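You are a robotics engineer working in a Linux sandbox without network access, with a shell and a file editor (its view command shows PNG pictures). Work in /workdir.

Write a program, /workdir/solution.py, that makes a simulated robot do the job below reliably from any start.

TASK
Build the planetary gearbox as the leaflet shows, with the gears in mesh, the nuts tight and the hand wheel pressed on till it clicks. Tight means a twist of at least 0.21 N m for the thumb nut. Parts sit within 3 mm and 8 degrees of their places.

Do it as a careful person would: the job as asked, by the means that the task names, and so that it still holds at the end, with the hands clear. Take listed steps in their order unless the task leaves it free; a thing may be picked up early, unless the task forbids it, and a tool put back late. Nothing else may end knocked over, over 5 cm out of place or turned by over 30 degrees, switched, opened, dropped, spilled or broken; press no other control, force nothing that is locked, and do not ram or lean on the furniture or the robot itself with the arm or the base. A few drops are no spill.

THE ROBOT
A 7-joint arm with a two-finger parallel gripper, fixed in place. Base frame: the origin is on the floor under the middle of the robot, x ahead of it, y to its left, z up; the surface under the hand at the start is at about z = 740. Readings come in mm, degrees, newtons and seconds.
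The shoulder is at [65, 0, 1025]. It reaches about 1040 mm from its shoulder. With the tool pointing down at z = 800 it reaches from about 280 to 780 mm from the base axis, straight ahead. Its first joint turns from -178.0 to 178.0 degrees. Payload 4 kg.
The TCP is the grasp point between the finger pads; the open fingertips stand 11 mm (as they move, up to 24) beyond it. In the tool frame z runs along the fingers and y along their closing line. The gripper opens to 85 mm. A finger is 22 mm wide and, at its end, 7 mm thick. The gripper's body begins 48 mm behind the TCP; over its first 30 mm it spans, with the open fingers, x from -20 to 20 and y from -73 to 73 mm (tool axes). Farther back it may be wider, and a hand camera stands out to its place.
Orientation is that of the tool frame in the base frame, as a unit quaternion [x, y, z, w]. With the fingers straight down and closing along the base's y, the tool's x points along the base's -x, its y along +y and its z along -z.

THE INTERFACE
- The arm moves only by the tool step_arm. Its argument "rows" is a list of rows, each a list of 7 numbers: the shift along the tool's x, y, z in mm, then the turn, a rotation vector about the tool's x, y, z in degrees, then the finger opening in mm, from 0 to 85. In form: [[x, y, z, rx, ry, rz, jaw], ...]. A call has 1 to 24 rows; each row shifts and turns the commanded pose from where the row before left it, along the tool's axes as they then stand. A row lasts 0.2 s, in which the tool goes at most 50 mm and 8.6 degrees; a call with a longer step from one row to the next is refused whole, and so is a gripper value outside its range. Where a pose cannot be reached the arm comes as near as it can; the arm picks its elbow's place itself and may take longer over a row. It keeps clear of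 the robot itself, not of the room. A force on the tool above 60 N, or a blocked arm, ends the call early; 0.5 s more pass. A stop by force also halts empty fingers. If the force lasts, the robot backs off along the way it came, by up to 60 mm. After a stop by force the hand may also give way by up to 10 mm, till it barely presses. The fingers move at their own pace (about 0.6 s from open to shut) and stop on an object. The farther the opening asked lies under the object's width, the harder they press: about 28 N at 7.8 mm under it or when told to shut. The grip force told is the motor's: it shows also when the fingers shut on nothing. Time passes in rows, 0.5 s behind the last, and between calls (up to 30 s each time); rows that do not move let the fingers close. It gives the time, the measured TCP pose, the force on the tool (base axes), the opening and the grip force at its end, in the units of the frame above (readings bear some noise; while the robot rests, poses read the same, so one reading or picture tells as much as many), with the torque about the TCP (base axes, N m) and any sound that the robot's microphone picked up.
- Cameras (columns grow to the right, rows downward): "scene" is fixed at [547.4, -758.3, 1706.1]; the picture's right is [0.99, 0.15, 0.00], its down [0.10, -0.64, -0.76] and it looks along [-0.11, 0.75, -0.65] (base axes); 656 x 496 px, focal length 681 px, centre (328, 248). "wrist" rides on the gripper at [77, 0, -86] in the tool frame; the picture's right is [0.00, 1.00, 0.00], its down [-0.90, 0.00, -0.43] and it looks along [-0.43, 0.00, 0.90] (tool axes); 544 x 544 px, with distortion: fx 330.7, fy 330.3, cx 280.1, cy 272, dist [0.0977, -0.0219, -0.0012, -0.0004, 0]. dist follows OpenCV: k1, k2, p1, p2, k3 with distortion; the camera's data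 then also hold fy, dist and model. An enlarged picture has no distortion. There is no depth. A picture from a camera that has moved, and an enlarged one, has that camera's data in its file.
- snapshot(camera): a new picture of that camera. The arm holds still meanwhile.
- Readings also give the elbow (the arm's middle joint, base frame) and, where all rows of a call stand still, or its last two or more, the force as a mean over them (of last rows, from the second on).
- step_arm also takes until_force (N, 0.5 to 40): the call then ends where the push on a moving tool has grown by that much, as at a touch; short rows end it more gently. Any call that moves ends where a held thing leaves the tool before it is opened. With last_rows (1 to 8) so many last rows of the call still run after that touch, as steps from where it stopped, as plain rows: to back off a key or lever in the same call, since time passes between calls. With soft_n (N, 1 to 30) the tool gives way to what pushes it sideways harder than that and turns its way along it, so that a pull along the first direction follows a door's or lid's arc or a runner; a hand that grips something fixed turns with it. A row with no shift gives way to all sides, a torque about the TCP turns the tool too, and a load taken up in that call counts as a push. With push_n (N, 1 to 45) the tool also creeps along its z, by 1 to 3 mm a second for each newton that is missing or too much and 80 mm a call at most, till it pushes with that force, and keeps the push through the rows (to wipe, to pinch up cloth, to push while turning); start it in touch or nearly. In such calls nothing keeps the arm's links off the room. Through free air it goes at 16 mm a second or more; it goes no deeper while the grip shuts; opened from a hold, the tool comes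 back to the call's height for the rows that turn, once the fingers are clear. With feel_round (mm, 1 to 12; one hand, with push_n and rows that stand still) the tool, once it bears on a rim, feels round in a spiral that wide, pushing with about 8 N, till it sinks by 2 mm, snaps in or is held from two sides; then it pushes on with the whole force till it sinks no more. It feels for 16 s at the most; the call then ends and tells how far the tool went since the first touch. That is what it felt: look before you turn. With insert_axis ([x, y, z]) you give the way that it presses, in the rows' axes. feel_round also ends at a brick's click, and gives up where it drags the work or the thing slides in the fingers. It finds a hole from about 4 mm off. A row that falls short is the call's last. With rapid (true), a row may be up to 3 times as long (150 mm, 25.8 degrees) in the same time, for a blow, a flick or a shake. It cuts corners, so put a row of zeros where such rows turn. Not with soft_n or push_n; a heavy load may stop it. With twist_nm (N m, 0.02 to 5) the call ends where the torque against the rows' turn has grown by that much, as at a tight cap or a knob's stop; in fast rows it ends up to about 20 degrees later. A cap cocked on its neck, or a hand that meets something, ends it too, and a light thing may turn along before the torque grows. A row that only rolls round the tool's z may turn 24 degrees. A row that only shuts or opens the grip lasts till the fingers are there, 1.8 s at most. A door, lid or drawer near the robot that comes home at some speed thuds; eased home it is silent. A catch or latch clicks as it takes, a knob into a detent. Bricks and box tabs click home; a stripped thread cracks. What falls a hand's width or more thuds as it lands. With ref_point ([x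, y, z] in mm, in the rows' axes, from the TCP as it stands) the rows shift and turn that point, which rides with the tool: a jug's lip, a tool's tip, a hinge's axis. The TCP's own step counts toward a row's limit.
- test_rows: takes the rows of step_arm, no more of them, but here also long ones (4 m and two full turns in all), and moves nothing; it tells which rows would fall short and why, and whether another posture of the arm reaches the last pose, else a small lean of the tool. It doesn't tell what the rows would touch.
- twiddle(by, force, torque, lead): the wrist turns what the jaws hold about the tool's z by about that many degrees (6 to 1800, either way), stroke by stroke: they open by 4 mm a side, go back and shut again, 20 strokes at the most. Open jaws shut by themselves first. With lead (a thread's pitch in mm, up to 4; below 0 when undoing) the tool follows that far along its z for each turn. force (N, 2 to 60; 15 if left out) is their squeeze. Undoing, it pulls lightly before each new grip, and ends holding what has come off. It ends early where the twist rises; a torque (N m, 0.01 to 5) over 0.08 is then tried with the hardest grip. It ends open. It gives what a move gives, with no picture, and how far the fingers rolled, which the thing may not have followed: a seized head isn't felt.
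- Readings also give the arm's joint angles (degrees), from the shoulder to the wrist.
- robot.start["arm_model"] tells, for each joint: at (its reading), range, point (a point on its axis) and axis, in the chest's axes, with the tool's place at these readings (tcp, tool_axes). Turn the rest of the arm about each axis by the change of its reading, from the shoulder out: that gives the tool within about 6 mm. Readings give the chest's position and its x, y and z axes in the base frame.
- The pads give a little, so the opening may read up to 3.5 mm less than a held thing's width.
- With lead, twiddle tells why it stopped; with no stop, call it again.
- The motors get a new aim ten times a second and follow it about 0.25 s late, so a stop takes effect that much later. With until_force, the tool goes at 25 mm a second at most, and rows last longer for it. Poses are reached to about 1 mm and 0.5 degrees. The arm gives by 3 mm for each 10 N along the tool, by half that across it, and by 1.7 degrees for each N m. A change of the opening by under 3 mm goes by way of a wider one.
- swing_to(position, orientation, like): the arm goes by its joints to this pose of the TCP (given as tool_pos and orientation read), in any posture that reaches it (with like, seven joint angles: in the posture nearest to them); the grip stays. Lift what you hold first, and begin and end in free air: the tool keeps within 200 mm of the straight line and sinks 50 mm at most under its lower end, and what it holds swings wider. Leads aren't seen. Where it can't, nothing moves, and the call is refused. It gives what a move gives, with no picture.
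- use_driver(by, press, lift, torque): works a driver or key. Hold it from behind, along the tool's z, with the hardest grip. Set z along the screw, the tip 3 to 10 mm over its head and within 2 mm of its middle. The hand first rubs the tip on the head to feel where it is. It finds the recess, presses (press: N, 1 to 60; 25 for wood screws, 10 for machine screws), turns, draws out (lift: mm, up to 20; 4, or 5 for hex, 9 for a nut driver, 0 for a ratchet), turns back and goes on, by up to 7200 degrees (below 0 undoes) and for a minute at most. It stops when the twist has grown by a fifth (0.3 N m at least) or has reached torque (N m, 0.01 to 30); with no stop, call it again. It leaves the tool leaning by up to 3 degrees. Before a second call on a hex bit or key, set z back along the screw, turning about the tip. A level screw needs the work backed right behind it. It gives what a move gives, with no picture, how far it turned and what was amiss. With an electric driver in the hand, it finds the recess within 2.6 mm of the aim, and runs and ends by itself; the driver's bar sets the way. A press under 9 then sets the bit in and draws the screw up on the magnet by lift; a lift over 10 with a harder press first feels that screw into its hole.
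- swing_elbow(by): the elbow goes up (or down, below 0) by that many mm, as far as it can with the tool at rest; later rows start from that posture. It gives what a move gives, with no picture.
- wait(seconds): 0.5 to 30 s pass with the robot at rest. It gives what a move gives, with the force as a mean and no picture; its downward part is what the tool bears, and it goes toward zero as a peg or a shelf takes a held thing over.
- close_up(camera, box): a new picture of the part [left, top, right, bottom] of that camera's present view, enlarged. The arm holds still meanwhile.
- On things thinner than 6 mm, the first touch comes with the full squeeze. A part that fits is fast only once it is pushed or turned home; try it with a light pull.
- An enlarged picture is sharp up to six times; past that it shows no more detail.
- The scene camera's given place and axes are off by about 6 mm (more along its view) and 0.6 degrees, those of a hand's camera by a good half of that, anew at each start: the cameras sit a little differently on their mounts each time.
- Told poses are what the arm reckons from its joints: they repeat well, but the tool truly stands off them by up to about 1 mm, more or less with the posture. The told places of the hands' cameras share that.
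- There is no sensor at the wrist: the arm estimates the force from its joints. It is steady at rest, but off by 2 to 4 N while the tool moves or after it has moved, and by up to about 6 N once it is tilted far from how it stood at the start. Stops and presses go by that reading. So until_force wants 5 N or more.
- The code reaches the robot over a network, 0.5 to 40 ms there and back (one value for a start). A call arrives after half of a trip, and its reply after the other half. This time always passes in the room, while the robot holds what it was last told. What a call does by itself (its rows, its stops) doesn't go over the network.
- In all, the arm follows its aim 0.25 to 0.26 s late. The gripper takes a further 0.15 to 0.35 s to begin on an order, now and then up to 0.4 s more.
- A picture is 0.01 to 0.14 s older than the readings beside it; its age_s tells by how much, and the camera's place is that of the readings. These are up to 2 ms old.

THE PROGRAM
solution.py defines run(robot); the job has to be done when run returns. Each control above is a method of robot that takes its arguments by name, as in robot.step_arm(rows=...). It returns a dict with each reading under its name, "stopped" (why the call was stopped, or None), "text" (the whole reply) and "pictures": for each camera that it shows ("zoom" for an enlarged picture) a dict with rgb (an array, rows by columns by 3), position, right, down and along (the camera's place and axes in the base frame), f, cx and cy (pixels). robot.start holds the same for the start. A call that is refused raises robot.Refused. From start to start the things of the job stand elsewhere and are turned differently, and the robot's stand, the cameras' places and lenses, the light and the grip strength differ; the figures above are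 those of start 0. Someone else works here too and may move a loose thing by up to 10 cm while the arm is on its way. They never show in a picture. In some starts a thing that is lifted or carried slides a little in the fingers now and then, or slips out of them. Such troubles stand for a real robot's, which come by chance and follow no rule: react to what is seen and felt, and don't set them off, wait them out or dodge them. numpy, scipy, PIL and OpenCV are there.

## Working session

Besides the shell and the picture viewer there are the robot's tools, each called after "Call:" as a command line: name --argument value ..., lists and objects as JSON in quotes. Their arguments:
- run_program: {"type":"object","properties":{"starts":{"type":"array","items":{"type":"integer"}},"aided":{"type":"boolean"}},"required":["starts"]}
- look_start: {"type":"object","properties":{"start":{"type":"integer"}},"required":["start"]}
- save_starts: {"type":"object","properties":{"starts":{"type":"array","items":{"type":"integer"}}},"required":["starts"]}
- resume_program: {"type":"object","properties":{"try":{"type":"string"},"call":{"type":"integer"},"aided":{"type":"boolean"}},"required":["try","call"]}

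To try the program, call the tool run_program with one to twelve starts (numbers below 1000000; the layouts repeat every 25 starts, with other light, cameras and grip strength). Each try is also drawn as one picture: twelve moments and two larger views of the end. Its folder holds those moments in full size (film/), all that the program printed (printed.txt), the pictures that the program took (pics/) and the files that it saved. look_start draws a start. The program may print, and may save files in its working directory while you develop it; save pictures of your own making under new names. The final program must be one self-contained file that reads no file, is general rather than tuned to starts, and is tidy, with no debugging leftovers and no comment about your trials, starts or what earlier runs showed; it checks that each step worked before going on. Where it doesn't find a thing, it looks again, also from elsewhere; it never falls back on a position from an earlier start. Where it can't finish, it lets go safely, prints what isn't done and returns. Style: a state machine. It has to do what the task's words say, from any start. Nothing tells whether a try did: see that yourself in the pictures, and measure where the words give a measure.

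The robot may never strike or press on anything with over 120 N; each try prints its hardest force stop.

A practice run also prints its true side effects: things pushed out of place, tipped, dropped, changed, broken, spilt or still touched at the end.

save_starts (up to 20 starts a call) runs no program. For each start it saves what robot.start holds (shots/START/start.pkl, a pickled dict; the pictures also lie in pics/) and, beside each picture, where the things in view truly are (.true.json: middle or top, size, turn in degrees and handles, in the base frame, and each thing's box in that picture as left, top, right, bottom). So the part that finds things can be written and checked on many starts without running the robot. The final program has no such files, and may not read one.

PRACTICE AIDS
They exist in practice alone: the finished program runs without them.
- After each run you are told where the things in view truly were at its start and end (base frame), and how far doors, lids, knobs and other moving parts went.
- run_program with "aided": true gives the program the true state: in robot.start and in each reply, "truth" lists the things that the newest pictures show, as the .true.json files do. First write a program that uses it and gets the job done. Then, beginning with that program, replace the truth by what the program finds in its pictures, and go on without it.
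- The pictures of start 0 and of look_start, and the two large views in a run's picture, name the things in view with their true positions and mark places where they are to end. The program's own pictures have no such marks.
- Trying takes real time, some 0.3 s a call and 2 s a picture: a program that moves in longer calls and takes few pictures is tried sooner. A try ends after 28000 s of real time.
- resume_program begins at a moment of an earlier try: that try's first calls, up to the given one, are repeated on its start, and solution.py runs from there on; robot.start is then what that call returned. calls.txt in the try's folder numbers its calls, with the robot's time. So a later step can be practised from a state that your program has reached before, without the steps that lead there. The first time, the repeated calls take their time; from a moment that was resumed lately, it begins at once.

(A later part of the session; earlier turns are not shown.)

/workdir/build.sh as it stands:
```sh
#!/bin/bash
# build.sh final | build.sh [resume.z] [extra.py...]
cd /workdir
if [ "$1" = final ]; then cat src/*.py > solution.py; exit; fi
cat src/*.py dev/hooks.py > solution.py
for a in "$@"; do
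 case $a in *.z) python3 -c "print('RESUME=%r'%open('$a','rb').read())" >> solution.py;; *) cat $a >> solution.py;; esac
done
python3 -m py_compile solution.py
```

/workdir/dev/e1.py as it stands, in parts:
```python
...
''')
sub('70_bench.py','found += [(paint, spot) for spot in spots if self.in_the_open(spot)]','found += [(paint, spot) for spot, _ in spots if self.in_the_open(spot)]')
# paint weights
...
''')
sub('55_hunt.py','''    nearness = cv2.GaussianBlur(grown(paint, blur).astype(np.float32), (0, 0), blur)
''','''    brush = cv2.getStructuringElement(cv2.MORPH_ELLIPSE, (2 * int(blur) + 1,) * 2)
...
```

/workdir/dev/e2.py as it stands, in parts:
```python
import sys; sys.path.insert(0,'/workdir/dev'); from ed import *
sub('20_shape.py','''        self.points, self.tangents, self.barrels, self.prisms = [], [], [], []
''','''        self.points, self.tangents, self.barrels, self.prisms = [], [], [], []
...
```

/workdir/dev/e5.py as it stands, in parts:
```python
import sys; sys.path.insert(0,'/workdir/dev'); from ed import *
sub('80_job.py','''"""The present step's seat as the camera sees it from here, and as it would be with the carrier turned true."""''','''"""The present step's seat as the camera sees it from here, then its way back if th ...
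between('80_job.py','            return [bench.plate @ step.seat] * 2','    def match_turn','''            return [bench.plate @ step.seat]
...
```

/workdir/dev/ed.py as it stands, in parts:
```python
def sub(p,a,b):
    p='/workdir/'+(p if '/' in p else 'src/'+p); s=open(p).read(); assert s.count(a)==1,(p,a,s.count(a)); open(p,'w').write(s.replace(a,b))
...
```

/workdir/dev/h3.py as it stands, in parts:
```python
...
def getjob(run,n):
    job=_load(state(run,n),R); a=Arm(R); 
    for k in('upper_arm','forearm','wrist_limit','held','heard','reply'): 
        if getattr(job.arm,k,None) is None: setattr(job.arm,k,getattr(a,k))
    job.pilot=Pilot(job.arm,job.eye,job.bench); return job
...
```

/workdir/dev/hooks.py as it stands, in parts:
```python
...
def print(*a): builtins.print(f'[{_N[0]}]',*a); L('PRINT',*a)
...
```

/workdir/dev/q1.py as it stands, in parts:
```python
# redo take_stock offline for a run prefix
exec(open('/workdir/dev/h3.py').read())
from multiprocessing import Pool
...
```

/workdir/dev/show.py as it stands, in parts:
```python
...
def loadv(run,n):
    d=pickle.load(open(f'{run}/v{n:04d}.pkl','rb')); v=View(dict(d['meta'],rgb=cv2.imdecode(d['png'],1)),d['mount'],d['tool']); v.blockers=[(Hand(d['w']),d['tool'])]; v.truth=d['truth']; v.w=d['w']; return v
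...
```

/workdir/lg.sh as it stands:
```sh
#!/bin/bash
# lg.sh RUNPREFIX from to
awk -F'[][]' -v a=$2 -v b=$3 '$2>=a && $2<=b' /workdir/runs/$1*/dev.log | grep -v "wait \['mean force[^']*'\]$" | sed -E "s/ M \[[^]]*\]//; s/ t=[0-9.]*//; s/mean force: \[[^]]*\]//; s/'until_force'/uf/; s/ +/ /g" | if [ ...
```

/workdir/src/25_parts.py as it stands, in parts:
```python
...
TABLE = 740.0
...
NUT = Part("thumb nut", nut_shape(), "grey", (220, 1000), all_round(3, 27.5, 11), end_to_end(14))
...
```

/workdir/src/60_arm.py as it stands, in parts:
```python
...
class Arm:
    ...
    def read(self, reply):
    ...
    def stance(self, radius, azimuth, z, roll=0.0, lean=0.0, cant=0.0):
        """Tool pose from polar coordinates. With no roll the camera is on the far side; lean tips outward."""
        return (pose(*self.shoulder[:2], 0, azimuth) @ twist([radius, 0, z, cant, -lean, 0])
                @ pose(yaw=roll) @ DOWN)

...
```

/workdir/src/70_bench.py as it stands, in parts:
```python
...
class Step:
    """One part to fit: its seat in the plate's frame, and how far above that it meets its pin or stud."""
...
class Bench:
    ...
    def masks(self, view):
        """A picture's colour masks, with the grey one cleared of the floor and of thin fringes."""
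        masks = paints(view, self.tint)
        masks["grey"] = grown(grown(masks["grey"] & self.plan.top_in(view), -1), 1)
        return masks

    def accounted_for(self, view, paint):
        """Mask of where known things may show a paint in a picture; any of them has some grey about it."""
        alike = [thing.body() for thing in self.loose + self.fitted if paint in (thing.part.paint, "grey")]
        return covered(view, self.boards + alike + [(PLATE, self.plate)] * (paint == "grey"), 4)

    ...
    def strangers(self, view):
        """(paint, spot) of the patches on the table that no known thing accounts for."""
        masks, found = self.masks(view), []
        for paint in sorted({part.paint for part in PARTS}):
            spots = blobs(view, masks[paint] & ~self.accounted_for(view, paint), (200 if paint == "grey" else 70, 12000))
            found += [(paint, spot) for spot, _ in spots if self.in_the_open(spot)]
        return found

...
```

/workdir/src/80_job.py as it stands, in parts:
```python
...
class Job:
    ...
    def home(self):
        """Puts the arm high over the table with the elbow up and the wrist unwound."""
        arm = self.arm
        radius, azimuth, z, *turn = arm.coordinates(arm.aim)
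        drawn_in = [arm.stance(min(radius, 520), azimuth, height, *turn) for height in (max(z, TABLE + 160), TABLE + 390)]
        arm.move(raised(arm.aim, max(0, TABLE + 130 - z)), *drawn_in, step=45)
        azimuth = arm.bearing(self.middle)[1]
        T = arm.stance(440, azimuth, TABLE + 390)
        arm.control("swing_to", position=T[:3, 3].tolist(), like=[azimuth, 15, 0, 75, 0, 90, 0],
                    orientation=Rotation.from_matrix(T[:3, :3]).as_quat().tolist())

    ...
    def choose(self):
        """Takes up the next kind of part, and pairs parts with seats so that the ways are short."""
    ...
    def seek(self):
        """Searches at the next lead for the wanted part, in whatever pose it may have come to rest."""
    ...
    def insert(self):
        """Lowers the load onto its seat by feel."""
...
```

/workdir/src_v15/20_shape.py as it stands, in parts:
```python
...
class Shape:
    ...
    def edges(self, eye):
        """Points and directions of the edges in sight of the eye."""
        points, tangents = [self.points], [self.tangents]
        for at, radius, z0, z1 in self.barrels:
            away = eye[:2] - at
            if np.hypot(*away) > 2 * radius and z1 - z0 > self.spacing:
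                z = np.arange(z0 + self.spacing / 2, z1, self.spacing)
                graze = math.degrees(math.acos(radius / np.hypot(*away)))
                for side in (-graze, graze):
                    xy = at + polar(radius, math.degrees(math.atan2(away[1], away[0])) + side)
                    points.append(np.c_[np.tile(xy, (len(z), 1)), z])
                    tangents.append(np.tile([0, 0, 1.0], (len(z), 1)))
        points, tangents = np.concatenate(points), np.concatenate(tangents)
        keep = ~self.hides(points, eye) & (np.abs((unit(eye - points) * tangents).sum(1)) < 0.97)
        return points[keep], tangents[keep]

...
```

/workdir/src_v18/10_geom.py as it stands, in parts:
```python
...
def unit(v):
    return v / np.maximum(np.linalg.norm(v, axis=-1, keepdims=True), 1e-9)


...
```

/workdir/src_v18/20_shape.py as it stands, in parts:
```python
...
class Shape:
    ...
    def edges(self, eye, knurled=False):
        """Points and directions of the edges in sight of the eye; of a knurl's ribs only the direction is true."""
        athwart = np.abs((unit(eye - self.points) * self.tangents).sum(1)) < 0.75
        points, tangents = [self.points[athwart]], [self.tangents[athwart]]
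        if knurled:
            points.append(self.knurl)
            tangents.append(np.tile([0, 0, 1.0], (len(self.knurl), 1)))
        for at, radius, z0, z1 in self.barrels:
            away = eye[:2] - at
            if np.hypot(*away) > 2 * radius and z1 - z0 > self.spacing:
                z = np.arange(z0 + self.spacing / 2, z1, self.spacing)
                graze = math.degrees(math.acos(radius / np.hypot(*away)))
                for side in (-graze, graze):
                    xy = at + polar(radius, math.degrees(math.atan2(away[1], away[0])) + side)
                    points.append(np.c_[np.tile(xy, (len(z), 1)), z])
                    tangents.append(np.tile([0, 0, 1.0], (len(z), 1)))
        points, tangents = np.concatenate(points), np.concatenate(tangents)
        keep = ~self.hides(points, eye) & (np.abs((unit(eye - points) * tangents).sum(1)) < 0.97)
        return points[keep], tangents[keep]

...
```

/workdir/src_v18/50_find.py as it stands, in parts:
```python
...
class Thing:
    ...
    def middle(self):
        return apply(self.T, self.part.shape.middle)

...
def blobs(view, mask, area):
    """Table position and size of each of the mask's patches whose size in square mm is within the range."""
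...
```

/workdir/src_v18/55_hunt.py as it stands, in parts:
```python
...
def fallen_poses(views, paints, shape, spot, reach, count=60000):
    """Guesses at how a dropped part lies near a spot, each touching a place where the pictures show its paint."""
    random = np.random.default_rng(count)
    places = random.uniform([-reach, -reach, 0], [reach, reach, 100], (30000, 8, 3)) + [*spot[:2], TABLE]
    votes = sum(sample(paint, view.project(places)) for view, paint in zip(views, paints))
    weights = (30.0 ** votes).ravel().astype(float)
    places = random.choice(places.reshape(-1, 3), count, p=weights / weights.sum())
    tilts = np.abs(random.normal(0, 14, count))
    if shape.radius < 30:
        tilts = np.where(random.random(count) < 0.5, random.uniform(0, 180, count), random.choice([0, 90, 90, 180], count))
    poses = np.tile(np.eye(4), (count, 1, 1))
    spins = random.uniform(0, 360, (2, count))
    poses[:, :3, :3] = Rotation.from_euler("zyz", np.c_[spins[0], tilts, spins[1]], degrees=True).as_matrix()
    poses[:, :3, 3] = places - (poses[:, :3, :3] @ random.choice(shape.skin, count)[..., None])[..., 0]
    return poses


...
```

```bash
cd /workdir && python3 - <<'E'
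import sys; sys.path.insert(0,'dev')
from ed import *
sub('20_shape.py','''        athwart = np.abs((unit(eye - self.points) * self.tangents).sum(1)) < 0.75
        points, tangents = [self.points[athwart]], [self.tangents[athwart]]
''','''        points, tangents = [self.points], [self.tangents]
''')
sub('55_hunt.py','''        tilts = np.where(random.random(count) < 0.5, random.uniform(0, 180, count), random.choice([0, 90, 90, 180], count))
''','''        flat = random.choice([0, 90, 90, 180], count)
        tilts = np.where(random.random(count) < 0.5, random.uniform(0, 180, count), flat)
''')
sub('70_bench.py','''            spots = blobs(view, masks[paint] & ~self.accounted_for(view, paint), (200 if paint == "grey" else 70, 12000))
''','''            area = (200 if paint == "grey" else 70, 12000)
            spots = blobs(view, masks[paint] & ~self.accounted_for(view, paint), area)
''')
sub('80_job.py','''        drawn_in = [arm.stance(min(radius, 520), azimuth, height, *turn) for height in (max(z, TABLE + 160), TABLE + 390)]
''','''        heights = (max(z, TABLE + 160), TABLE + 390)
        drawn_in = [arm.stance(min(radius, 520), azimuth, height, *turn) for height in heights]
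''')
E
awk 'length>120{print FILENAME": "FNR": "length}' src/*.py
ls runs/018_start101/*.z | sed 's/.*\///' | tr '\n' ' ' | cut -c1300-2600; echo; grep -E "PRINT" runs/018_start101/dev.log | head -8
```

```text
s0607_look_round.z s0610_seek.z s0619_grasp.z s0619_look_round.z s0622_seek.z s0631_grasp.z s0631_look_round.z s0635_seek.z s0644_grasp.z s0644_look_round.z s0647_seek.z s0656_grasp.z s0656_look_round.z s0659_seek.z s0668_grasp.z s0668_look_round.z s0671_seek.z s0680_grasp.z s0680_look_round.z s0683_seek.z s0692_grasp.z s0692_look_round.z s0695_seek.z s0705_grasp.z s0705_look_round.z s0708_seek.z s0717_grasp.z 

[292] PRINT sun gear: not under the hand
[478] PRINT thumb nut: not seen on its seat
[511] PRINT thumb nut: no longer where it was
[526] PRINT thumb nut: not under the hand
[547] PRINT thumb nut: not between the fingers
[568] PRINT thumb nut: not between the fingers
[582] PRINT thumb nut: no room for the fingers
[594] PRINT thumb nut: no room for the fingers
```

```bash
cd /workdir && cat > dev/q2.py <<'E'
exec(open('/workdir/dev/h3.py').read())
Step.fastened=False
run='runs/018_start101'
job=getjob(run,509); print([ (t.middle().round(),round(t.quality,2)) for t in job.bench.loose if t.part is NUT]); print(job.choose().__name__, job.thing.middle())
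# seek with canned views
for n0,ns in ((482,[484,487,490]),(611,[613,616,619]),(623,[625,628,631])):
    job=getjob(run,n0); it=iter(ns); job.pilot.travel=lambda *a:None; job.eye.close_up=lambda *a:loadv(run,next(it))
    print(job.seek().__name__,job.thing.middle(),job.thing.quality,job.steps.index(job.step))
job.leads=[]; print(job.seek().__name__); job.bench.loose=[]; print(job.choose().__name__,len(job.leads)); job.leads=[]; print(job.seek().__name__)
E
python3 dev/q2.py 2>&1 | tail -12 | cut -c1-220; ./build.sh
```

```text
[(array([679., 333., 747.]), 0.38), (array([822.,  64., 747.]), 0.8)]
locate [821.87  63.52 746.9 ]
grasp [523.12 292.77 815.96] 0.6869983948635634 14
seek [760.35 417.81 787.57] 0.35375816993464054 13
seek [757.89 416.27 780.53] 0.38788752703677 13
choose
seek 4
thumb nut: not in sight
survey
```

```bash
cd /workdir && ./build.sh
```

```text
(no output)
```

Call:
run_program --starts '[101,125,127,128,129,130,131,132,133,134,135,136]' --aided true

```text
start 101: the program ran to its end; ended at 1600 s after 729 calls; force stops 0; side effects: none; picture: runs/025_start101/film.png
truly, at the start (base frame, mm): planet carrier middle [285.0, 330.0, 759.0], turned -94.0 degrees; ring gear middle [339.0, 604.0, 748.0], turned 148.0 degrees; sun gear middle [142.0, 567.0, 773.0], turned 74.0 degrees; bearing bridge middle [667.0, 251.0, 744.0], turned 39.0 degrees; planet gear middle [212.0, 470.0, 755.0], turned 154.0 degrees; planet bush middle [762.0, 160.0, 755.0], turned 18.0 degrees; spacer middle [293.0, 216.0, 750.0], turned -178.0 degrees; planet gear middle [29.0, 559.0, 755.0], turned 135.0 degrees; planet bush middle [623.0, 2.0, 755.0], turned -87.0 degrees; spacer middle [221.0, 397.0, 750.0], turned 107.0 degrees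; planet gear middle [205.0, 756.0, 755.0], turned 64.0 degrees; planet bush middle [640.0, -104.0, 755.0], turned 144.0 degrees; spacer middle [573.0, -86.0, 750.0], turned -151.0 degrees; thumb nut middle [823.0, 63.0, 747.0], turned 30.0 degrees; thumb nut middle [560.0, 12.0, 747.0], turned 3.0 degrees; thumb nut middle [412.0, 117.0, 747.0], turned 55.0 degrees
truly, at the end (base frame, mm): planet carrier middle [455.0, 303.0, 771.0], turned -165.0 degrees; ring gear middle [462.0, 309.0, 769.0], turned 75.0 degrees; sun gear middle [452.0, 312.0, 795.0], turned 1.0 degrees; bearing bridge middle [470.0, 307.0, 802.0], turned 75.0 degrees; planet gear middle [417.0, 321.0, 776.0], turned 75.0 degrees; planet bush middle [477.0, 337.0, 776.0], turned 45.0 degrees; spacer middle [400.0, 259.0, 787.0], turned -178.0 degrees; planet gear middle [462.0, 277.0, 776.0], turned 136.0 degrees; planet bush middle [462.0, 277.0, 776.0], turned -19.0 degrees; planet gear middle [477.0, 337.0, 776.0], turned 15.0 degrees; planet bush middle [418.0, 321.0, 776.0], turned 166.0 degrees; spacer middle [524.0, 292.0, 787.0], turned -71.0 degrees; thumb nut middle [524.0, 292.0, 813.0], turned 156.0 degrees; thumb nut middle [433.0, 383.0, 813.0], turned -84.0 degrees; thumb nut middle [400.0, 259.0, 813.0], turned -119.0 degrees; hand wheel middle [452.0, 312.0, 827.0], turned 75.0 degrees
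[729] the gearbox is built

start 125: the program ran to its end; ended at 1524 s after 655 calls; force stops 0; side effects: none; picture: runs/025_start125/film.png
truly, at the start (base frame, mm): planet carrier middle [272.0, 249.0, 759.0], turned 28.0 degrees; ring gear middle [218.0, 629.0, 748.0], turned 100.0 degrees; sun gear middle [-80.0, 690.0, 773.0], turned 26.0 degrees; bearing bridge middle [625.0, 336.0, 744.0], turned 137.0 degrees; planet gear middle [102.0, 446.0, 755.0], turned -49.0 degrees; planet bush middle [531.0, -20.0, 755.0], turned -143.0 degrees; spacer middle [389.0, 268.0, 750.0], turned 162.0 degrees; planet gear middle [163.0, 399.0, 755.0], turned 108.0 degrees; planet bush middle [593.0, 170.0, 755.0], turned 98.0 degrees; spacer middle [230.0, 344.0, 750.0], turned 84.0 degrees; planet gear middle [110.0, 783.0, 755.0], turned -163.0 degrees; planet bush middle [653.0, -55.0, 755.0], turned -126.0 degrees; spacer middle [511.0, 399.0, 750.0], turned 176.0 degrees; thumb nut middle [368.0, 167.0, 747.0], turned -41.0 degrees; thumb nut middle [714.0, 125.0, 747.0], turned 35.0 degrees; thumb nut middle [417.0, 221.0, 747.0], turned -63.0 degrees
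truly, at the end (base frame, mm): planet carrier middle [338.0, 420.0, 771.0], turned 75.0 degrees; ring gear middle [356.0, 415.0, 769.0], turned 75.0 degrees; sun gear middle [346.0, 418.0, 795.0], turned 1.0 degrees; bearing bridge middle [342.0, 436.0, 802.0], turned -165.0 degrees; planet gear middle [312.0, 427.0, 776.0], turned -136.0 degrees; planet bush middle [356.0, 383.0, 776.0], turned 58.0 degrees; planet gear middle [356.0, 383.0, 776.0], turned 135.0 degrees; planet bush middle [371.0, 443.0, 776.0], turned 137.0 degrees; spacer middle [294.0, 365.0, 787.0], turned 71.0 degrees; planet gear middle [371.0, 443.0, 776.0], turned 164.0 degrees; planet bush middle [312.0, 427.0, 776.0], turned -95.0 degrees; spacer middle [418.0, 399.0, 787.0], turned -107.0 degrees; thumb nut middle [294.0, 365.0, 813.0], turned -53.0 degrees; thumb nut middle [418.0, 398.0, 813.0], turned 151.0 degrees; thumb nut middle [327.0, 489.0, 813.0], turned 180.0 degrees; hand wheel middle [346.0, 418.0, 826.0], turned 14.0 degrees
[109] planet bush: slipped from the fingers
[118] planet bush: not seen standing there
[225] planet gear: not under the hand
[655] the gearbox is built

start 127: the program ran to its end; ended at 1515 s after 673 calls; force stops 0; side effects: none; picture: runs/025_start127/film.png
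truly, at the start (base frame, mm): planet carrier middle [280.0, 667.0, 759.0], turned -8.0 degrees; ring gear middle [86.0, 610.0, 748.0], turned -46.0 degrees; sun gear middle [248.0, 844.0, 773.0], turned 7.0 degrees; bearing bridge middle [496.0, 307.0, 744.0], turned 58.0 degrees; planet gear middle [-27.0, 713.0, 755.0], turned 169.0 degrees; planet bush middle [305.0, 238.0, 755.0], turned 139.0 degrees; spacer middle [396.0, 592.0, 750.0], turned -103.0 degrees; planet gear middle [-105.0, 652.0, 755.0], turned -50.0 degrees; planet bush middle [615.0, 23.0, 755.0], turned 78.0 degrees; spacer middle [338.0, 310.0, 750.0], turned -32.0 degrees; planet gear middle [130.0, 395.0, 755.0], turned -171.0 degrees; planet bush middle [262.0, 323.0, 755.0], turned 103.0 degrees; spacer middle [418.0, 203.0, 750.0], turned 125.0 degrees; thumb nut middle [537.0, 30.0, 747.0], turned -15.0 degrees; thumb nut middle [464.0, 27.0, 747.0], turned 2.0 degrees; thumb nut middle [404.0, 114.0, 747.0], turned -121.0 degrees
truly, at the end (base frame, mm): planet carrier middle [302.0, 455.0, 771.0], turned 74.0 degrees; ring gear middle [309.0, 462.0, 769.0], turned -165.0 degrees; sun gear middle [311.0, 453.0, 795.0], turned -2.0 degrees; bearing bridge middle [329.0, 448.0, 802.0], turned 75.0 degrees; planet gear middle [336.0, 478.0, 776.0], turned 136.0 degrees; planet bush middle [320.0, 418.0, 776.0], turned -177.0 degrees; planet gear middle [276.0, 463.0, 776.0], turned -135.0 degrees; planet bush middle [336.0, 478.0, 776.0], turned 145.0 degrees; spacer middle [259.0, 401.0, 787.0], turned -39.0 degrees; planet gear middle [320.0, 418.0, 776.0], turned -164.0 degrees; planet bush middle [277.0, 463.0, 776.0], turned 81.0 degrees; spacer middle [383.0, 434.0, 787.0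], turned -176.0 degrees; thumb nut middle [382.0, 434.0, 813.0], turned 117.0 degrees; thumb nut middle [292.0, 524.0, 813.0], turned 66.0 degrees; thumb nut middle [259.0, 400.0, 813.0], turned -126.0 degrees; hand wheel middle [311.0, 452.0, 827.0], turned 108.0 degrees
[673] the gearbox is built

start 128: the program ran to its end; ended at 1446 s after 581 calls; force stops 0; side effects: none; picture: runs/025_start128/film.png
truly, at the start (base frame, mm): planet carrier middle [141.0, 544.0, 759.0], turned -9.0 degrees; ring gear middle [329.0, 594.0, 748.0], turned 35.0 degrees; sun gear middle [91.0, 706.0, 773.0], turned 174.0 degrees; bearing bridge middle [758.0, 136.0, 744.0], turned -43.0 degrees; planet gear middle [18.0, 616.0, 755.0], turned -27.0 degrees; planet bush middle [541.0, 192.0, 755.0], turned 132.0 degrees; spacer middle [507.0, 50.0, 750.0], turned -138.0 degrees; planet gear middle [214.0, 667.0, 755.0], turned 151.0 degrees; planet bush middle [561.0, 28.0, 755.0], turned 143.0 degrees; spacer middle [304.0, 340.0, 750.0], turned 144.0 degrees; planet gear middle [312.0, 870.0, 755.0], turned -150.0 degrees; planet bush middle [244.0, 351.0, 755.0], turned 64.0 degrees; spacer middle [542.0, 127.0, 750.0], turned -19.0 degrees; thumb nut middle [646.0, 66.0, 747.0], turned 1.0 degrees; thumb nut middle [532.0, 348.0, 747.0], turned -51.0 degrees; thumb nut middle [642.0, 430.0, 747.0], turned 0.0 degrees
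truly, at the end (base frame, mm): planet carrier middle [424.0, 424.0, 771.0], turned -46.0 degrees; ring gear middle [410.0, 410.0, 769.0], turned -45.0 degrees; sun gear middle [417.0, 417.0, 795.0], turned 117.0 degrees; bearing bridge middle [404.0, 405.0, 802.0], turned -45.0 degrees; planet gear middle [426.0, 382.0, 776.0], turned -43.0 degrees; planet bush middle [443.0, 442.0, 776.0], turned 171.0 degrees; planet gear middle [383.0, 427.0, 776.0], turned 76.0 degrees; planet bush middle [426.0, 383.0, 776.0], turned -138.0 degrees; spacer middle [365.0, 365.0, 787.0], turned 133.0 degrees; planet gear middle [443.0, 442.0, 776.0], turned -163.0 degrees; planet bush middle [383.0, 427.0, 776.0], turned 13.0 degrees; spacer middle [488.0, 399.0, 787.0], turned 52.0 degrees; thumb nut middle [365.0, 365.0, 813.0], turned 8.0 degrees; thumb nut middle [489.0, 398.0, 813.0], turned 105.0 degrees; thumb nut middle [398.0, 489.0, 813.0], turned -128.0 degrees; hand wheel middle [417.0, 417.0, 827.0], turned 92.0 degrees
[581] the gearbox is built

start 129: the program ran to its end; ended at 1576 s after 720 calls; force stops 0; side effects: none; picture: runs/025_start129/film.png
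truly, at the start (base frame, mm): planet carrier middle [199.0, 413.0, 759.0], turned 145.0 degrees; ring gear middle [309.0, 545.0, 748.0], turned -78.0 degrees; sun gear middle [172.0, 725.0, 773.0], turned -125.0 degrees; bearing bridge middle [867.0, 68.0, 744.0], turned -25.0 degrees; planet gear middle [88.0, 446.0, 755.0], turned -72.0 degrees; planet bush middle [324.0, 158.0, 755.0], turned 9.0 degrees; spacer middle [232.0, 277.0, 750.0], turned -14.0 degrees; planet gear middle [118.0, 578.0, 755.0], turned 4.0 degrees; planet bush middle [569.0, 296.0, 755.0], turned -113.0 degrees; spacer middle [613.0, 194.0, 750.0], turned 145.0 degrees; planet gear middle [84.0, 661.0, 755.0], turned 141.0 degrees; planet bush middle [374.0, 125.0, 755.0], turned -161.0 degrees; spacer middle [302.0, 203.0, 750.0], turned -118.0 degrees; thumb nut middle [501.0, 78.0, 747.0], turned 69.0 degrees; thumb nut middle [462.0, 20.0, 747.0], turned -110.0 degrees; thumb nut middle [693.0, 256.0, 747.0], turned -106.0 degrees
truly, at the end (base frame, mm): planet carrier middle [409.0, 349.0, 771.0], turned 75.0 degrees; ring gear middle [415.0, 356.0, 769.0], turned -165.0 degrees; sun gear middle [417.0, 347.0, 795.0], turned -122.0 degrees; bearing bridge middle [404.0, 334.0, 802.0], turned -45.0 degrees; planet gear middle [427.0, 312.0, 776.0], turned -73.0 degrees; planet bush middle [382.0, 356.0, 776.0], turned -3.0 degrees; planet gear middle [382.0, 356.0, 776.0], turned -74.0 degrees; planet bush middle [443.0, 372.0, 776.0], turned -96.0 degrees; spacer middle [489.0, 328.0, 787.0], turned -158.0 degrees; planet gear middle [443.0, 372.0, 776.0], turned 106.0 degrees; planet bush middle [427.0, 312.0, 776.0], turned -102.0 degrees; spacer middle [365.0, 294.0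, 787.0], turned -123.0 degrees; thumb nut middle [398.0, 418.0, 813.0], turned -40.0 degrees; thumb nut middle [365.0, 294.0, 813.0], turned -86.0 degrees; thumb nut middle [489.0, 328.0, 813.0], turned -4.0 degrees; hand wheel middle [417.0, 347.0, 827.0], turned -2.0 degrees
[217] planet gear: stuck above its seat
[720] the gearbox is built

start 130: the program ran to its end; ended at 1494 s after 605 calls; force stops 0; side effects: none; picture: runs/025_start130/film.png
truly, at the start (base frame, mm): planet carrier middle [139.0, 493.0, 759.0], turned 12.0 degrees; ring gear middle [263.0, 639.0, 748.0], turned -149.0 degrees; sun gear middle [-5.0, 574.0, 773.0], turned 14.0 degrees; bearing bridge middle [653.0, 348.0, 744.0], turned -4.0 degrees; planet bush middle [624.0, 64.0, 755.0], turned -95.0 degrees; spacer middle [207.0, 401.0, 750.0], turned -135.0 degrees; planet gear middle [58.0, 748.0, 755.0], turned 168.0 degrees; planet bush middle [487.0, 552.0, 755.0], turned -57.0 degrees; spacer middle [487.0, 318.0, 750.0], turned -78.0 degrees; planet gear middle [53.0, 654.0, 755.0], turned -49.0 degrees; planet bush middle [527.0, 92.0, 755.0], turned -56.0 degrees; spacer middle [511.0, 140.0, 750.0], turned 113.0 degrees; thumb nut middle [448.0, 124.0, 747.0], turned 36.0 degrees; thumb nut middle [690.0, 135.0, 747.0], turned -179.0 degrees; thumb nut middle [527.0, 514.0, 747.0], turned -32.0 degrees; hand wheel middle [764.0, 178.0, 749.0], turned -129.0 degrees
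truly, at the end (base frame, mm): planet carrier middle [373.0, 455.0, 771.0], turned 75.0 degrees; ring gear middle [379.0, 462.0, 769.0], turned -165.0 degrees; sun gear middle [382.0, 453.0, 795.0], turned 0.0 degrees; bearing bridge middle [369.0, 440.0, 802.0], turned -45.0 degrees; planet gear middle [407.0, 478.0, 776.0], turned -15.0 degrees; planet bush middle [391.0, 418.0, 776.0], turned -14.0 degrees; planet gear middle [347.0, 462.0, 776.0], turned 75.0 degrees; planet bush middle [407.0, 478.0, 776.0], turned -50.0 degrees; spacer middle [454.0, 434.0, 787.0], turned -35.0 degrees; planet gear middle [391.0, 418.0, 776.0], turned -46.0 degrees; planet bush middle [347.0, 462.0, 776.0], turned -45.0 degrees; spacer middle [330.0, 401.0, 787.0], turned 150.0 degrees; thumb nut middle [329.0, 400.0, 813.0], turned 47.0 degrees; thumb nut middle [453.0, 434.0, 813.0], turned -54.0 degrees; thumb nut middle [362.0, 524.0, 813.0], turned 153.0 degrees; hand wheel middle [382.0, 453.0, 826.0], turned -89.0 degrees
[253] planet gear: not under the hand
[605] the gearbox is built

start 131: the program ran to its end; ended at 1561 s after 719 calls; force stops 0; side effects: none; picture: runs/025_start131/film.png
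truly, at the start (base frame, mm): planet carrier middle [99.0, 575.0, 759.0], turned 33.0 degrees; ring gear middle [268.0, 657.0, 748.0], turned -54.0 degrees; sun gear middle [14.0, 759.0, 773.0], turned 53.0 degrees; bearing bridge middle [575.0, 291.0, 744.0], turned -69.0 degrees; planet gear middle [210.0, 372.0, 755.0], turned -49.0 degrees; planet bush middle [458.0, 140.0, 755.0], turned 94.0 degrees; spacer middle [720.0, 195.0, 750.0], turned 102.0 degrees; planet gear middle [177.0, 482.0, 755.0], turned -3.0 degrees; planet bush middle [492.0, 553.0, 755.0], turned 129.0 degrees; spacer middle [297.0, 262.0, 750.0], turned 168.0 degrees; planet gear middle [-42.0, 620.0, 755.0], turned 85.0 degrees; planet bush middle [291.0, 350.0, 755.0], turned -128.0 degrees; spacer middle [333.0, 302.0, 750.0], turned -107.0 degrees; thumb nut middle [432.0, 192.0, 747.0], turned 122.0 degrees; thumb nut middle [632.0, 108.0, 747.0], turned 153.0 degrees; thumb nut middle [558.0, 129.0, 747.0], turned -8.0 degrees
truly, at the end (base frame, mm): planet carrier middle [373.0, 455.0, 771.0], turned 74.0 degrees; ring gear middle [379.0, 462.0, 769.0], turned -165.0 degrees; sun gear middle [382.0, 453.0, 795.0], turned 28.0 degrees; bearing bridge middle [369.0, 440.0, 802.0], turned -45.0 degrees; planet gear middle [391.0, 418.0, 776.0], turned -43.0 degrees; planet bush middle [390.0, 418.0, 776.0], turned 160.0 degrees; planet gear middle [347.0, 463.0, 776.0], turned -44.0 degrees; planet bush middle [407.0, 478.0, 776.0], turned 102.0 degrees; spacer middle [330.0, 401.0, 787.0], turned 175.0 degrees; planet gear middle [407.0, 478.0, 776.0], turned 46.0 degrees; planet bush middle [347.0, 463.0, 776.0], turned -171.0 degrees; spacer middle [363.0, 525.0, 787.0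], turned -134.0 degrees; thumb nut middle [329.0, 400.0, 813.0], turned 116.0 degrees; thumb nut middle [453.0, 434.0, 813.0], turned -84.0 degrees; thumb nut middle [362.0, 524.0, 813.0], turned -109.0 degrees; hand wheel middle [381.0, 453.0, 827.0], turned 163.0 degrees
[61] planet carrier: not under the hand
[220] planet gear: slipped from the fingers
[719] the gearbox is built

start 132: the program ran to its end; ended at 1387 s after 561 calls; force stops 0; side effects: none; picture: runs/025_start132/film.png
truly, at the start (base frame, mm): planet carrier middle [285.0, 221.0, 759.0], turned 46.0 degrees; ring gear middle [121.0, 431.0, 748.0], turned -162.0 degrees; sun gear middle [249.0, 600.0, 773.0], turned 73.0 degrees; bearing bridge middle [668.0, 222.0, 744.0], turned 151.0 degrees; planet gear middle [233.0, 336.0, 755.0], turned 93.0 degrees; planet bush middle [452.0, 116.0, 755.0], turned 97.0 degrees; spacer middle [570.0, 298.0, 750.0], turned 93.0 degrees; planet gear middle [63.0, 672.0, 755.0], turned -51.0 degrees; planet bush middle [555.0, 26.0, 755.0], turned 121.0 degrees; spacer middle [626.0, -29.0, 750.0], turned -160.0 degrees; planet gear middle [242.0, 812.0, 755.0], turned -111.0 degrees; planet bush middle [426.0, 78.0, 755.0], turned 109.0 degrees; spacer middle [467.0, 33.0, 750.0], turned 124.0 degrees; thumb nut middle [757.0, 2.0, 747.0], turned -93.0 degrees; thumb nut middle [733.0, 78.0, 747.0], turned -60.0 degrees; thumb nut middle [571.0, 113.0, 747.0], turned -150.0 degrees
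truly, at the end (base frame, mm): planet carrier middle [424.0, 353.0, 771.0], turned -44.0 degrees; ring gear middle [415.0, 356.0, 769.0], turned -165.0 degrees; sun gear middle [417.0, 347.0, 795.0], turned 33.0 degrees; bearing bridge middle [413.0, 365.0, 802.0], turned -165.0 degrees; planet gear middle [427.0, 312.0, 776.0], turned 104.0 degrees; planet bush middle [427.0, 312.0, 776.0], turned 158.0 degrees; spacer middle [489.0, 328.0, 787.0], turned 156.0 degrees; planet gear middle [382.0, 356.0, 776.0], turned -137.0 degrees; planet bush middle [442.0, 372.0, 776.0], turned 162.0 degrees; planet gear middle [442.0, 372.0, 776.0], turned -166.0 degrees; planet bush middle [382.0, 356.0, 776.0], turned 112.0 degrees; spacer middle [365.0, 295.0, 787.0], turned 167.0 degrees; thumb nut middle [398.0, 418.0, 813.0], turned 158.0 degrees; thumb nut middle [489.0, 327.0, 813.0], turned 60.0 degrees; thumb nut middle [365.0, 294.0, 813.0], turned -148.0 degrees; hand wheel middle [417.0, 347.0, 827.0], turned 25.0 degrees
[561] the gearbox is built

start 133: the program ran to its end; ended at 585 s after 340 calls; force stops 0; side effects: none; picture: runs/025_start133/film.png
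truly, at the start (base frame, mm): planet carrier middle [118.0, 443.0, 759.0], turned 83.0 degrees; ring gear middle [244.0, 651.0, 748.0], turned -135.0 degrees; sun gear middle [310.0, 527.0, 773.0], turned -9.0 degrees; bearing bridge middle [836.0, 256.0, 744.0], turned -70.0 degrees; planet gear middle [400.0, 258.0, 755.0], turned -22.0 degrees; planet bush middle [547.0, 344.0, 755.0], turned 130.0 degrees; spacer middle [421.0, 165.0, 750.0], turned -139.0 degrees; planet gear middle [127.0, 720.0, 755.0], turned 58.0 degrees; planet bush middle [689.0, 282.0, 755.0], turned 148.0 degrees; spacer middle [298.0, 309.0, 750.0], turned 33.0 degrees; planet gear middle [-7.0, 658.0, 755.0], turned 35.0 degrees; planet bush middle [530.0, 43.0, 755.0], turned -116.0 degrees; spacer middle [722.0, 182.0, 750.0], turned -177.0 degrees; thumb nut middle [768.0, 46.0, 747.0], turned 89.0 degrees; thumb nut middle [591.0, 22.0, 747.0], turned -47.0 degrees; thumb nut middle [502.0, 140.0, 747.0], turned -27.0 degrees
truly, at the end (base frame, mm): planet carrier middle [433.0, 405.0, 771.0], turned 114.0 degrees; ring gear middle [244.0, 651.0, 748.0], turned -135.0 degrees; sun gear middle [310.0, 527.0, 773.0], turned -9.0 degrees; bearing bridge middle [836.0, 256.0, 744.0], turned -70.0 degrees; planet gear middle [400.0, 258.0, 755.0], turned -22.0 degrees; planet bush middle [553.0, 304.0, 755.0], turned -53.0 degrees; spacer middle [421.0, 165.0, 750.0], turned -139.0 degrees; planet gear middle [127.0, 720.0, 755.0], turned 58.0 degrees; planet bush middle [446.0, 445.0, 775.0], turned -146.0 degrees; spacer middle [298.0, 309.0, 750.0], turned 33.0 degrees; planet gear middle [-7.0, 658.0, 755.0], turned 35.0 degrees; planet bush middle [530.0, 43.0, 755.0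], turned -116.0 degrees; spacer middle [722.0, 182.0, 750.0], turned -177.0 degrees; thumb nut middle [768.0, 46.0, 747.0], turned 89.0 degrees; thumb nut middle [591.0, 22.0, 747.0], turned -47.0 degrees; thumb nut middle [502.0, 140.0, 747.0], turned -27.0 degrees
[122] planet bush: not seen on its seat
[155] planet bush: not seen on its seat
[182] planet bush: stuck above its seat
[190] planet bush: stuck above its seat
[217] planet bush: stuck above its seat
[225] planet bush: stuck above its seat
[252] planet bush: stuck above its seat
[260] planet bush: stuck above its seat
[287] planet bush: stuck above its seat
[295] planet bush: stuck above its seat
[324] planet bush: stuck above its seat
[332] planet bush: stuck above its seat
[340] not done: planet bush, planet bush, ring gear, planet gear, planet gear, planet gear, sun gear, spacer, spacer, spacer, bearing bridge, thumb nut, thumb nut, thumb nut, hand wheel

start 134: the program ran to its end; ended at 1526 s after 663 calls; force stops 0; side effects: none; picture: runs/025_start134/film.png
truly, at the start (base frame, mm): planet carrier middle [152.0, 492.0, 759.0], turned 51.0 degrees; ring gear middle [281.0, 600.0, 748.0], turned -23.0 degrees; bearing bridge middle [570.0, 264.0, 744.0], turned -125.0 degrees; planet gear middle [49.0, 508.0, 755.0], turned 34.0 degrees; planet bush middle [503.0, 100.0, 755.0], turned 79.0 degrees; spacer middle [591.0, 69.0, 750.0], turned 101.0 degrees; planet gear middle [136.0, 699.0, 755.0], turned -11.0 degrees; planet bush middle [521.0, 525.0, 755.0], turned 47.0 degrees; spacer middle [235.0, 348.0, 750.0], turned -138.0 degrees; planet gear middle [50.0, 610.0, 755.0], turned 79.0 degrees; planet bush middle [368.0, 246.0, 755.0], turned -145.0 degrees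; spacer middle [644.0, 98.0, 750.0], turned 23.0 degrees; thumb nut middle [469.0, 192.0, 747.0], turned 87.0 degrees; thumb nut middle [709.0, 135.0, 747.0], turned 118.0 degrees; thumb nut middle [806.0, 188.0, 747.0], turned -140.0 degrees; hand wheel middle [551.0, 24.0, 749.0], turned 0.0 degrees
truly, at the end (base frame, mm): planet carrier middle [408.0, 419.0, 771.0], turned 76.0 degrees; ring gear middle [410.0, 410.0, 769.0], turned -45.0 degrees; sun gear middle [417.0, 417.0, 795.0], turned -87.0 degrees; bearing bridge middle [413.0, 435.0, 802.0], turned -165.0 degrees; planet gear middle [427.0, 382.0, 776.0], turned 14.0 degrees; planet bush middle [427.0, 382.0, 776.0], turned 158.0 degrees; spacer middle [365.0, 365.0, 787.0], turned 143.0 degrees; planet gear middle [442.0, 442.0, 776.0], turned -47.0 degrees; planet bush middle [442.0, 442.0, 776.0], turned 50.0 degrees; planet gear middle [383.0, 426.0, 776.0], turned -16.0 degrees; planet bush middle [382.0, 426.0, 776.0], turned -161.0 degrees; spacer middle [489.0, 398.0, 787.0], turned 89.0 degrees; thumb nut middle [365.0, 365.0, 813.0], turned 76.0 degrees; thumb nut middle [489.0, 398.0, 813.0], turned -138.0 degrees; thumb nut middle [398.0, 489.0, 813.0], turned 95.0 degrees; hand wheel middle [417.0, 417.0, 827.0], turned 44.0 degrees
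[663] the gearbox is built

start 135: the program ran to its end; ended at 1610 s after 693 calls; force stops 0; side effects: none; picture: runs/025_start135/film.png
truly, at the start (base frame, mm): planet carrier middle [315.0, 419.0, 759.0], turned -30.0 degrees; ring gear middle [446.0, 601.0, 748.0], turned -81.0 degrees; sun gear middle [193.0, 639.0, 773.0], turned -177.0 degrees; bearing bridge middle [730.0, 222.0, 744.0], turned 50.0 degrees; planet gear middle [228.0, 359.0, 755.0], turned 5.0 degrees; planet bush middle [389.0, 213.0, 755.0], turned 109.0 degrees; spacer middle [659.0, 70.0, 750.0], turned 111.0 degrees; planet gear middle [252.0, 503.0, 755.0], turned 110.0 degrees; planet bush middle [888.0, 323.0, 755.0], turned -9.0 degrees; spacer middle [578.0, 67.0, 750.0], turned -132.0 degrees; planet gear middle [416.0, 788.0, 755.0], turned 114.0 degrees; planet bush middle [565.0, 180.0, 755.0], turned -42.0 degrees; spacer middle [797.0, 108.0, 750.0], turned -53.0 degrees; thumb nut middle [636.0, 121.0, 747.0], turned -137.0 degrees; thumb nut middle [766.0, 50.0, 747.0], turned -45.0 degrees; thumb nut middle [511.0, 146.0, 747.0], turned -42.0 degrees
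truly, at the end (base frame, mm): planet carrier middle [530.0, 389.0, 771.0], turned -44.0 degrees; ring gear middle [516.0, 376.0, 769.0], turned -45.0 degrees; sun gear middle [523.0, 382.0, 795.0], turned 124.0 degrees; bearing bridge middle [541.0, 378.0, 802.0], turned 75.0 degrees; planet gear middle [533.0, 348.0, 776.0], turned 14.0 degrees; planet bush middle [488.0, 391.0, 776.0], turned 80.0 degrees; planet gear middle [488.0, 391.0, 776.0], turned 43.0 degrees; spacer middle [471.0, 330.0, 787.0], turned -87.0 degrees; planet gear middle [548.0, 408.0, 776.0], turned 73.0 degrees; planet bush middle [533.0, 348.0, 776.0], turned 58.0 degrees; spacer middle [595.0, 363.0, 787.0], turned 2.0 degrees; thumb nut middle [504.0, 454.0, 813.0], turned 111.0 degrees; thumb nut middle [595.0, 363.0, 813.0], turned 63.0 degrees; thumb nut middle [471.0, 330.0, 813.0], turned -49.0 degrees; hand wheel middle [523.0, 382.0, 826.0], turned -100.0 degrees
[83] planet bush: slipped from the fingers
[241] planet gear: slipped from the fingers
[693] the gearbox is built

start 136: the program ran to its end; ended at 1462 s after 617 calls; force stops 0; side effects: none; picture: runs/025_start136/film.png
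truly, at the start (base frame, mm): planet carrier middle [187.0, 496.0, 759.0], turned 67.0 degrees; ring gear middle [320.0, 584.0, 748.0], turned 53.0 degrees; sun gear middle [206.0, 692.0, 773.0], turned -62.0 degrees; bearing bridge middle [621.0, 183.0, 744.0], turned -4.0 degrees; planet gear middle [177.0, 338.0, 755.0], turned 101.0 degrees; planet bush middle [660.0, 327.0, 755.0], turned 162.0 degrees; spacer middle [419.0, 129.0, 750.0], turned -107.0 degrees; planet gear middle [63.0, 585.0, 755.0], turned 170.0 degrees; planet bush middle [479.0, 134.0, 755.0], turned -118.0 degrees; spacer middle [559.0, 10.0, 750.0], turned -97.0 degrees; planet gear middle [122.0, 624.0, 755.0], turned -137.0 degrees; planet bush middle [309.0, 278.0, 755.0], turned 178.0 degrees; spacer middle [276.0, 396.0, 750.0], turned -100.0 degrees; thumb nut middle [777.0, 10.0, 747.0], turned 0.0 degrees; thumb nut middle [847.0, 223.0, 747.0], turned -115.0 degrees; thumb nut middle [523.0, 46.0, 747.0], turned -152.0 degrees
truly, at the end (base frame, mm): planet carrier middle [459.0, 388.0, 771.0], turned -45.0 degrees; ring gear middle [445.0, 375.0, 769.0], turned -45.0 degrees; sun gear middle [453.0, 382.0, 795.0], turned -119.0 degrees; bearing bridge middle [471.0, 378.0, 802.0], turned 75.0 degrees; planet gear middle [461.0, 347.0, 776.0], turned 104.0 degrees; planet bush middle [478.0, 407.0, 776.0], turned 171.0 degrees; spacer middle [401.0, 330.0, 787.0], turned -69.0 degrees; planet gear middle [417.0, 391.0, 776.0], turned 75.0 degrees; planet bush middle [461.0, 347.0, 776.0], turned -57.0 degrees; spacer middle [524.0, 363.0, 787.0], turned -22.0 degrees; planet gear middle [478.0, 407.0, 776.0], turned 165.0 degrees; planet bush middle [418.0, 391.0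, 776.0], turned 144.0 degrees; thumb nut middle [524.0, 363.0, 813.0], turned 109.0 degrees; thumb nut middle [433.0, 453.0, 813.0], turned 134.0 degrees; thumb nut middle [400.0, 330.0, 813.0], turned -147.0 degrees; hand wheel middle [453.0, 382.0, 827.0], turned -175.0 degrees
[298] spacer: not under the hand
[617] the gearbox is built
```

```bash
cd /workdir; ./lg.sh 025_start133 62 192 | grep -vE "^\[[0-9]+\] (mv[0-9]+ \[|STATE (choose|locate|carry|aim|release))" | cut -c1-200
```

```text
[65] held planet carrier q=0.94 [ 0.11 -0.01 -0.53] [ 0.07 0.01 -0.31]
[66] fit find_seat plate q=0.80 [417.65 417.79 739.99] yaw 45.07 tilt 0.00 d [-0.14 -0.09 -0.01 0. 0. -0.07]
[67] STATE insert (0, 'planet carrier') real 232
[67] load [28.11 -0.01 25.23 0.07 0.01 0. ] target [0. 0. 0. 0. 0. 0.]
[68] mv14 {uf: 9} [424.6, 390.8, 777.6] F [-1.0, -1.2, 5.0] w 22.0 27.9 
[68] offset [-0.32 0.25 0.16] aim [-0.25 0.13 2.08]
[70] STATE check (0, 'planet carrier') real 236
[74] fit refit planet carrier q=0.82 [418.01 417.92 752.77] yaw 45.27 tilt 0.00 d [0.06 0.13 0.48 0. 0. 0.2 ]
[74] STATE accept (0, 'planet carrier') real 240
[74] seated [ 0.35 -0.16 0.48 0. 0. 0.2 ]
[78] fit measure planet bush q=0.96 [546.93 344.69 740. ] yaw 0.77 tilt 0.00 d [-0.06 0.12 0. 0. 0. -0.62]
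[78] STATE grasp (3, 'planet bush') real 253
[81] fit measure planet bush q=0.97 [547.01 344.79 740. ] yaw 0.76 tilt 0.00 d [ 0.09 0.1 0. 0. 0. -0.01]
[83] mv6 {uf: 8} [547.0, 344.2, 772.8] F [0.5, 1.1, 1.9] w 30.0 0.1 
[88] held planet bush q=0.94 [0.16 0.06 0.02] [0.33 0.07 0.13]
[89] fit find_seat plate q=0.86 [417.57 417.68 740.1 ] yaw 45.11 tilt 0.00 d [-0.13 -0.01 0.11 0. 0. 0.04]
[90] fit refit planet carrier q=0.90 [417.87 417.87 752.88] yaw 45.26 tilt 0.00 d [-0. 0.07 0. 0. 0. -0.06]
[91] STATE insert (3, 'planet bush') real 295
[91] load [ 0.16 0.06 33.51 0.33 0.07 0. ] target [ -0.1 0.43 0. 0. 0. 139.78]
[92] mv17 {uf: 9} [427.5, 382.4, 794.1] F [-1.0, -0.6, 4.1] w 14.0 25.9 
[92] offset [ 0.58 -0.39 -1.01] aim [ 0.58 -0.53 0.99]
[94] STATE check (3, 'planet bush') real 300
[98] fit refit planet bush q=0.94 [428.09 383.45 762.04] yaw 64.90 tilt 0.00 d [0.27 0.18 0.44 0. 0. 0.01]
[98] STATE accept (3, 'planet bush') real 303
[98] seated [ -0.21 1.24 0.44 0. 0. 139.79]
[102] fit measure planet bush q=0.99 [689.21 282.38 740. ] yaw 0.24 tilt 0.00 d [-0.05 -0.04 0. 0. 0. 0.26]
[102] STATE grasp (1, 'planet bush') real 312
[105] fit measure planet bush q=0.93 [689.02 281.97 740. ] yaw 0.70 tilt 0.00 d [ 0.22 -0. 0. 0. 0. 0.46]
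[107] mv6 {uf: 8} [688.7, 282.1, 773.8] F [0.2, 0.2, 0.0] w 29.5 0.0 
[112] held planet bush q=0.87 [ 0.11 0.1 -0.25] [0.02 0.09 0. ]
[113] fit find_seat plate q=0.87 [417.79 417.92 739.98] yaw 45.12 tilt 0.00 d [ 0.32 0.01 -0.12 0. 0. 0.01]
[114] fit refit planet carrier q=0.91 [418.12 417.97 752.76] yaw 46.09 tilt 0.00 d [ 0.21 0.17 0. 0. 0. -0.18]
[115] STATE insert (1, 'planet bush') real 350
[115] load [ 0.11 0.1 33.24 0.02 0.09 -0. ] target [ 0.27 0.41 0. 0. 0. -19.99]
[116] mv17 {uf: 9} [443.1, 443.8, 793.8] F [-0.4, -1.7, 4.1] w 14.0 29.1 
[116] offset [-0.06 -0.11 -0.92] aim [ 0.01 -0.17 1.08]
[118] STATE check (1, 'planet bush') real 355
[122] fit refit planet bush q=0.25 [442.1 445.68 761.59] yaw 25.29 tilt 0.00 d [0.27 0.07 0.11 0. 0. 0.15]
[122] PRINT planet bush: not seen on its seat
[122] STATE look_round (1, 'planet bush') real 359
[125] STATE seek (1, 'planet bush') real 372
[134] FALLEN [128, 131, 134] [434.0, 439.0, 770.0] q=0.52 [441.92 443.85 776.45] 9 35s [([430.0, 384.0, 776.0], 0), ([440.0, 445.0, 776.0], 0), ([530.0, 43.0, 755.0], 0)]
[134] STATE grasp (1, 'planet bush') real 423
[134] THING [441.92 443.85 776.45] 9 [([430.0, 384.0, 776.0], 0), ([440.0, 445.0, 776.0], 0), ([530.0, 43.0, 755.0], 0)]
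[137] fit measure planet bush q=0.56 [443.34 442.51 761.83] yaw -37.67 tilt 8.80 d [-0. 0.06 0. 0.03 0. 0.22]
[139] mv7 {uf: 8} [438.8, 445.4, 794.2] F [1.3, -1.5, 1.4] w 30.0 0.0 
[144] held planet bush q=0.82 [-3.42 -0.16 2.76] [ 0.13 -3.31 12.96]
[145] fit find_seat plate q=0.80 [417.73 417.55 739.77] yaw 45.15 tilt 0.00 d [-0.3 -0.22 -0.21 0. 0. 0.02]
[146] fit refit planet carrier q=0.12 [418.07 418.12 752.55] yaw 58.90 tilt 0.00 d [ 0.11 0.06 0. 0. 0. -0.21]
[147] STATE insert (1, 'planet bush') real 465
[147] load [-3.42 -0.16 36.25 0.5 -3.26 -0.05] target [ 0.27 0.41 0. 0. 0. -53.04]
[148] mv17 {uf: 9} [444.4, 446.0, 807.0] F [-0.4, -0.6, 0.0] w 13.5 27.9 stopped in row 16: TOUCH
[148] offset [-2.02 0.14 9.25] aim [-1.41 0.35 -0.08]
[149] mv5 {uf: 12} [444.4, 444.7, 795.1] F [1.1, 0.4, 1.3] w 13.5 27.7 
[149] offset [-0.33 -0.56 -2.58] aim [-0.39 -0.48 -0.58]
[151] STATE check (1, 'planet bush') real 473
[155] fit refit planet bush q=0.57 [445.58 445.17 763.65] yaw -7.82 tilt 0.00 d [0.44 0.89 2.39 0. 0. 0.07]
[155] PRINT planet bush: not seen on its seat
[155] STATE look_round (1, 'planet bush') real 476
[158] STATE seek (1, 'planet bush') real 486
[167] FALLEN [161, 164, 167] [441.0, 440.0, 770.0] q=0.71 [471.91 388.32 774.89] 3 29s [([471.0, 388.0, 775.0], 3), ([445.0, 445.0, 775.0], 3), ([530.0, 43.0, 755.0], 0)]
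[167] STATE grasp (1, 'planet bush') real 531
[167] THING [471.91 388.32 774.89] 3 [([471.0, 388.0, 775.0], 3), ([445.0, 445.0, 775.0], 3), ([530.0, 43.0, 755.0], 0)]
[170] fit measure planet bush q=0.86 [470.87 387.83 760.11] yaw -154.60 tilt 2.91 d [ 0.05 0.06 -0. -0.36 -0. -7.11]
[172] mv6 {uf: 8} [472.1, 388.3, 793.7] F [-1.0, 0.1, 1.5] w 29.5 0.1 
[177] held planet bush q=0.84 [0.05 0.14 0.26] [-0.11 -0.21 0.07]
[178] fit find_seat plate q=0.86 [417.79 417.67 739.89] yaw 45.11 tilt 0.00 d [ 0.13 0.04 0.13 0. 0. -0.04]
[179] fit refit planet carrier q=0.15 [417.61 417.4 752.67] yaw 43.91 tilt 0.00 d [-0.02 0.14 0. 0. 0. -0.17]
[180] STATE insert (1, 'planet bush') real 574
[180] load [ 0.05 0.14 33.75 -0.11 -0.21 -0. ] target [ 0.27 0.41 0. -0. -0. -170.05]
[181] mv17 {uf: 9} [443.7, 444.2, 824.0] F [0.1, -1.5, 1.0] w 13.5 28.7 stopped in row 8: TOUCH
[182] PRINT planet bush: stuck above its seat
[185] held planet bush q=0.88 [-0.07 0. 0.07] [ 0. -0.02 0.1 ]
[186] fit find_seat plate q=0.86 [418. 417.7 739.86] yaw 45.13 tilt 0.00 d [ 0.17 -0.13 -0.03 0. 0. 0.02]
[187] fit refit planet carrier q=0.15 [417.81 417.79 752.64] yaw 43.23 tilt 0.00 d [-0.07 0.12 0. 0. 0. 0.14]
[188] STATE insert (1, 'planet bush') real 603
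[188] load [-0.02 0.14 33.82 -0.11 -0.24 -0. ] target [ 0.27 0.41 0. -0. -0. -170.2 ]
[189] mv17 {uf: 9} [443.3, 444.2, 824.2] F [0.1, -0.4, 2.4] w 13.5 28.7 stopped in row 8: TOUCH
[190] PRINT planet bush: stuck above its seat
[190] STATE set_down (1, 'planet bush') real 606
```

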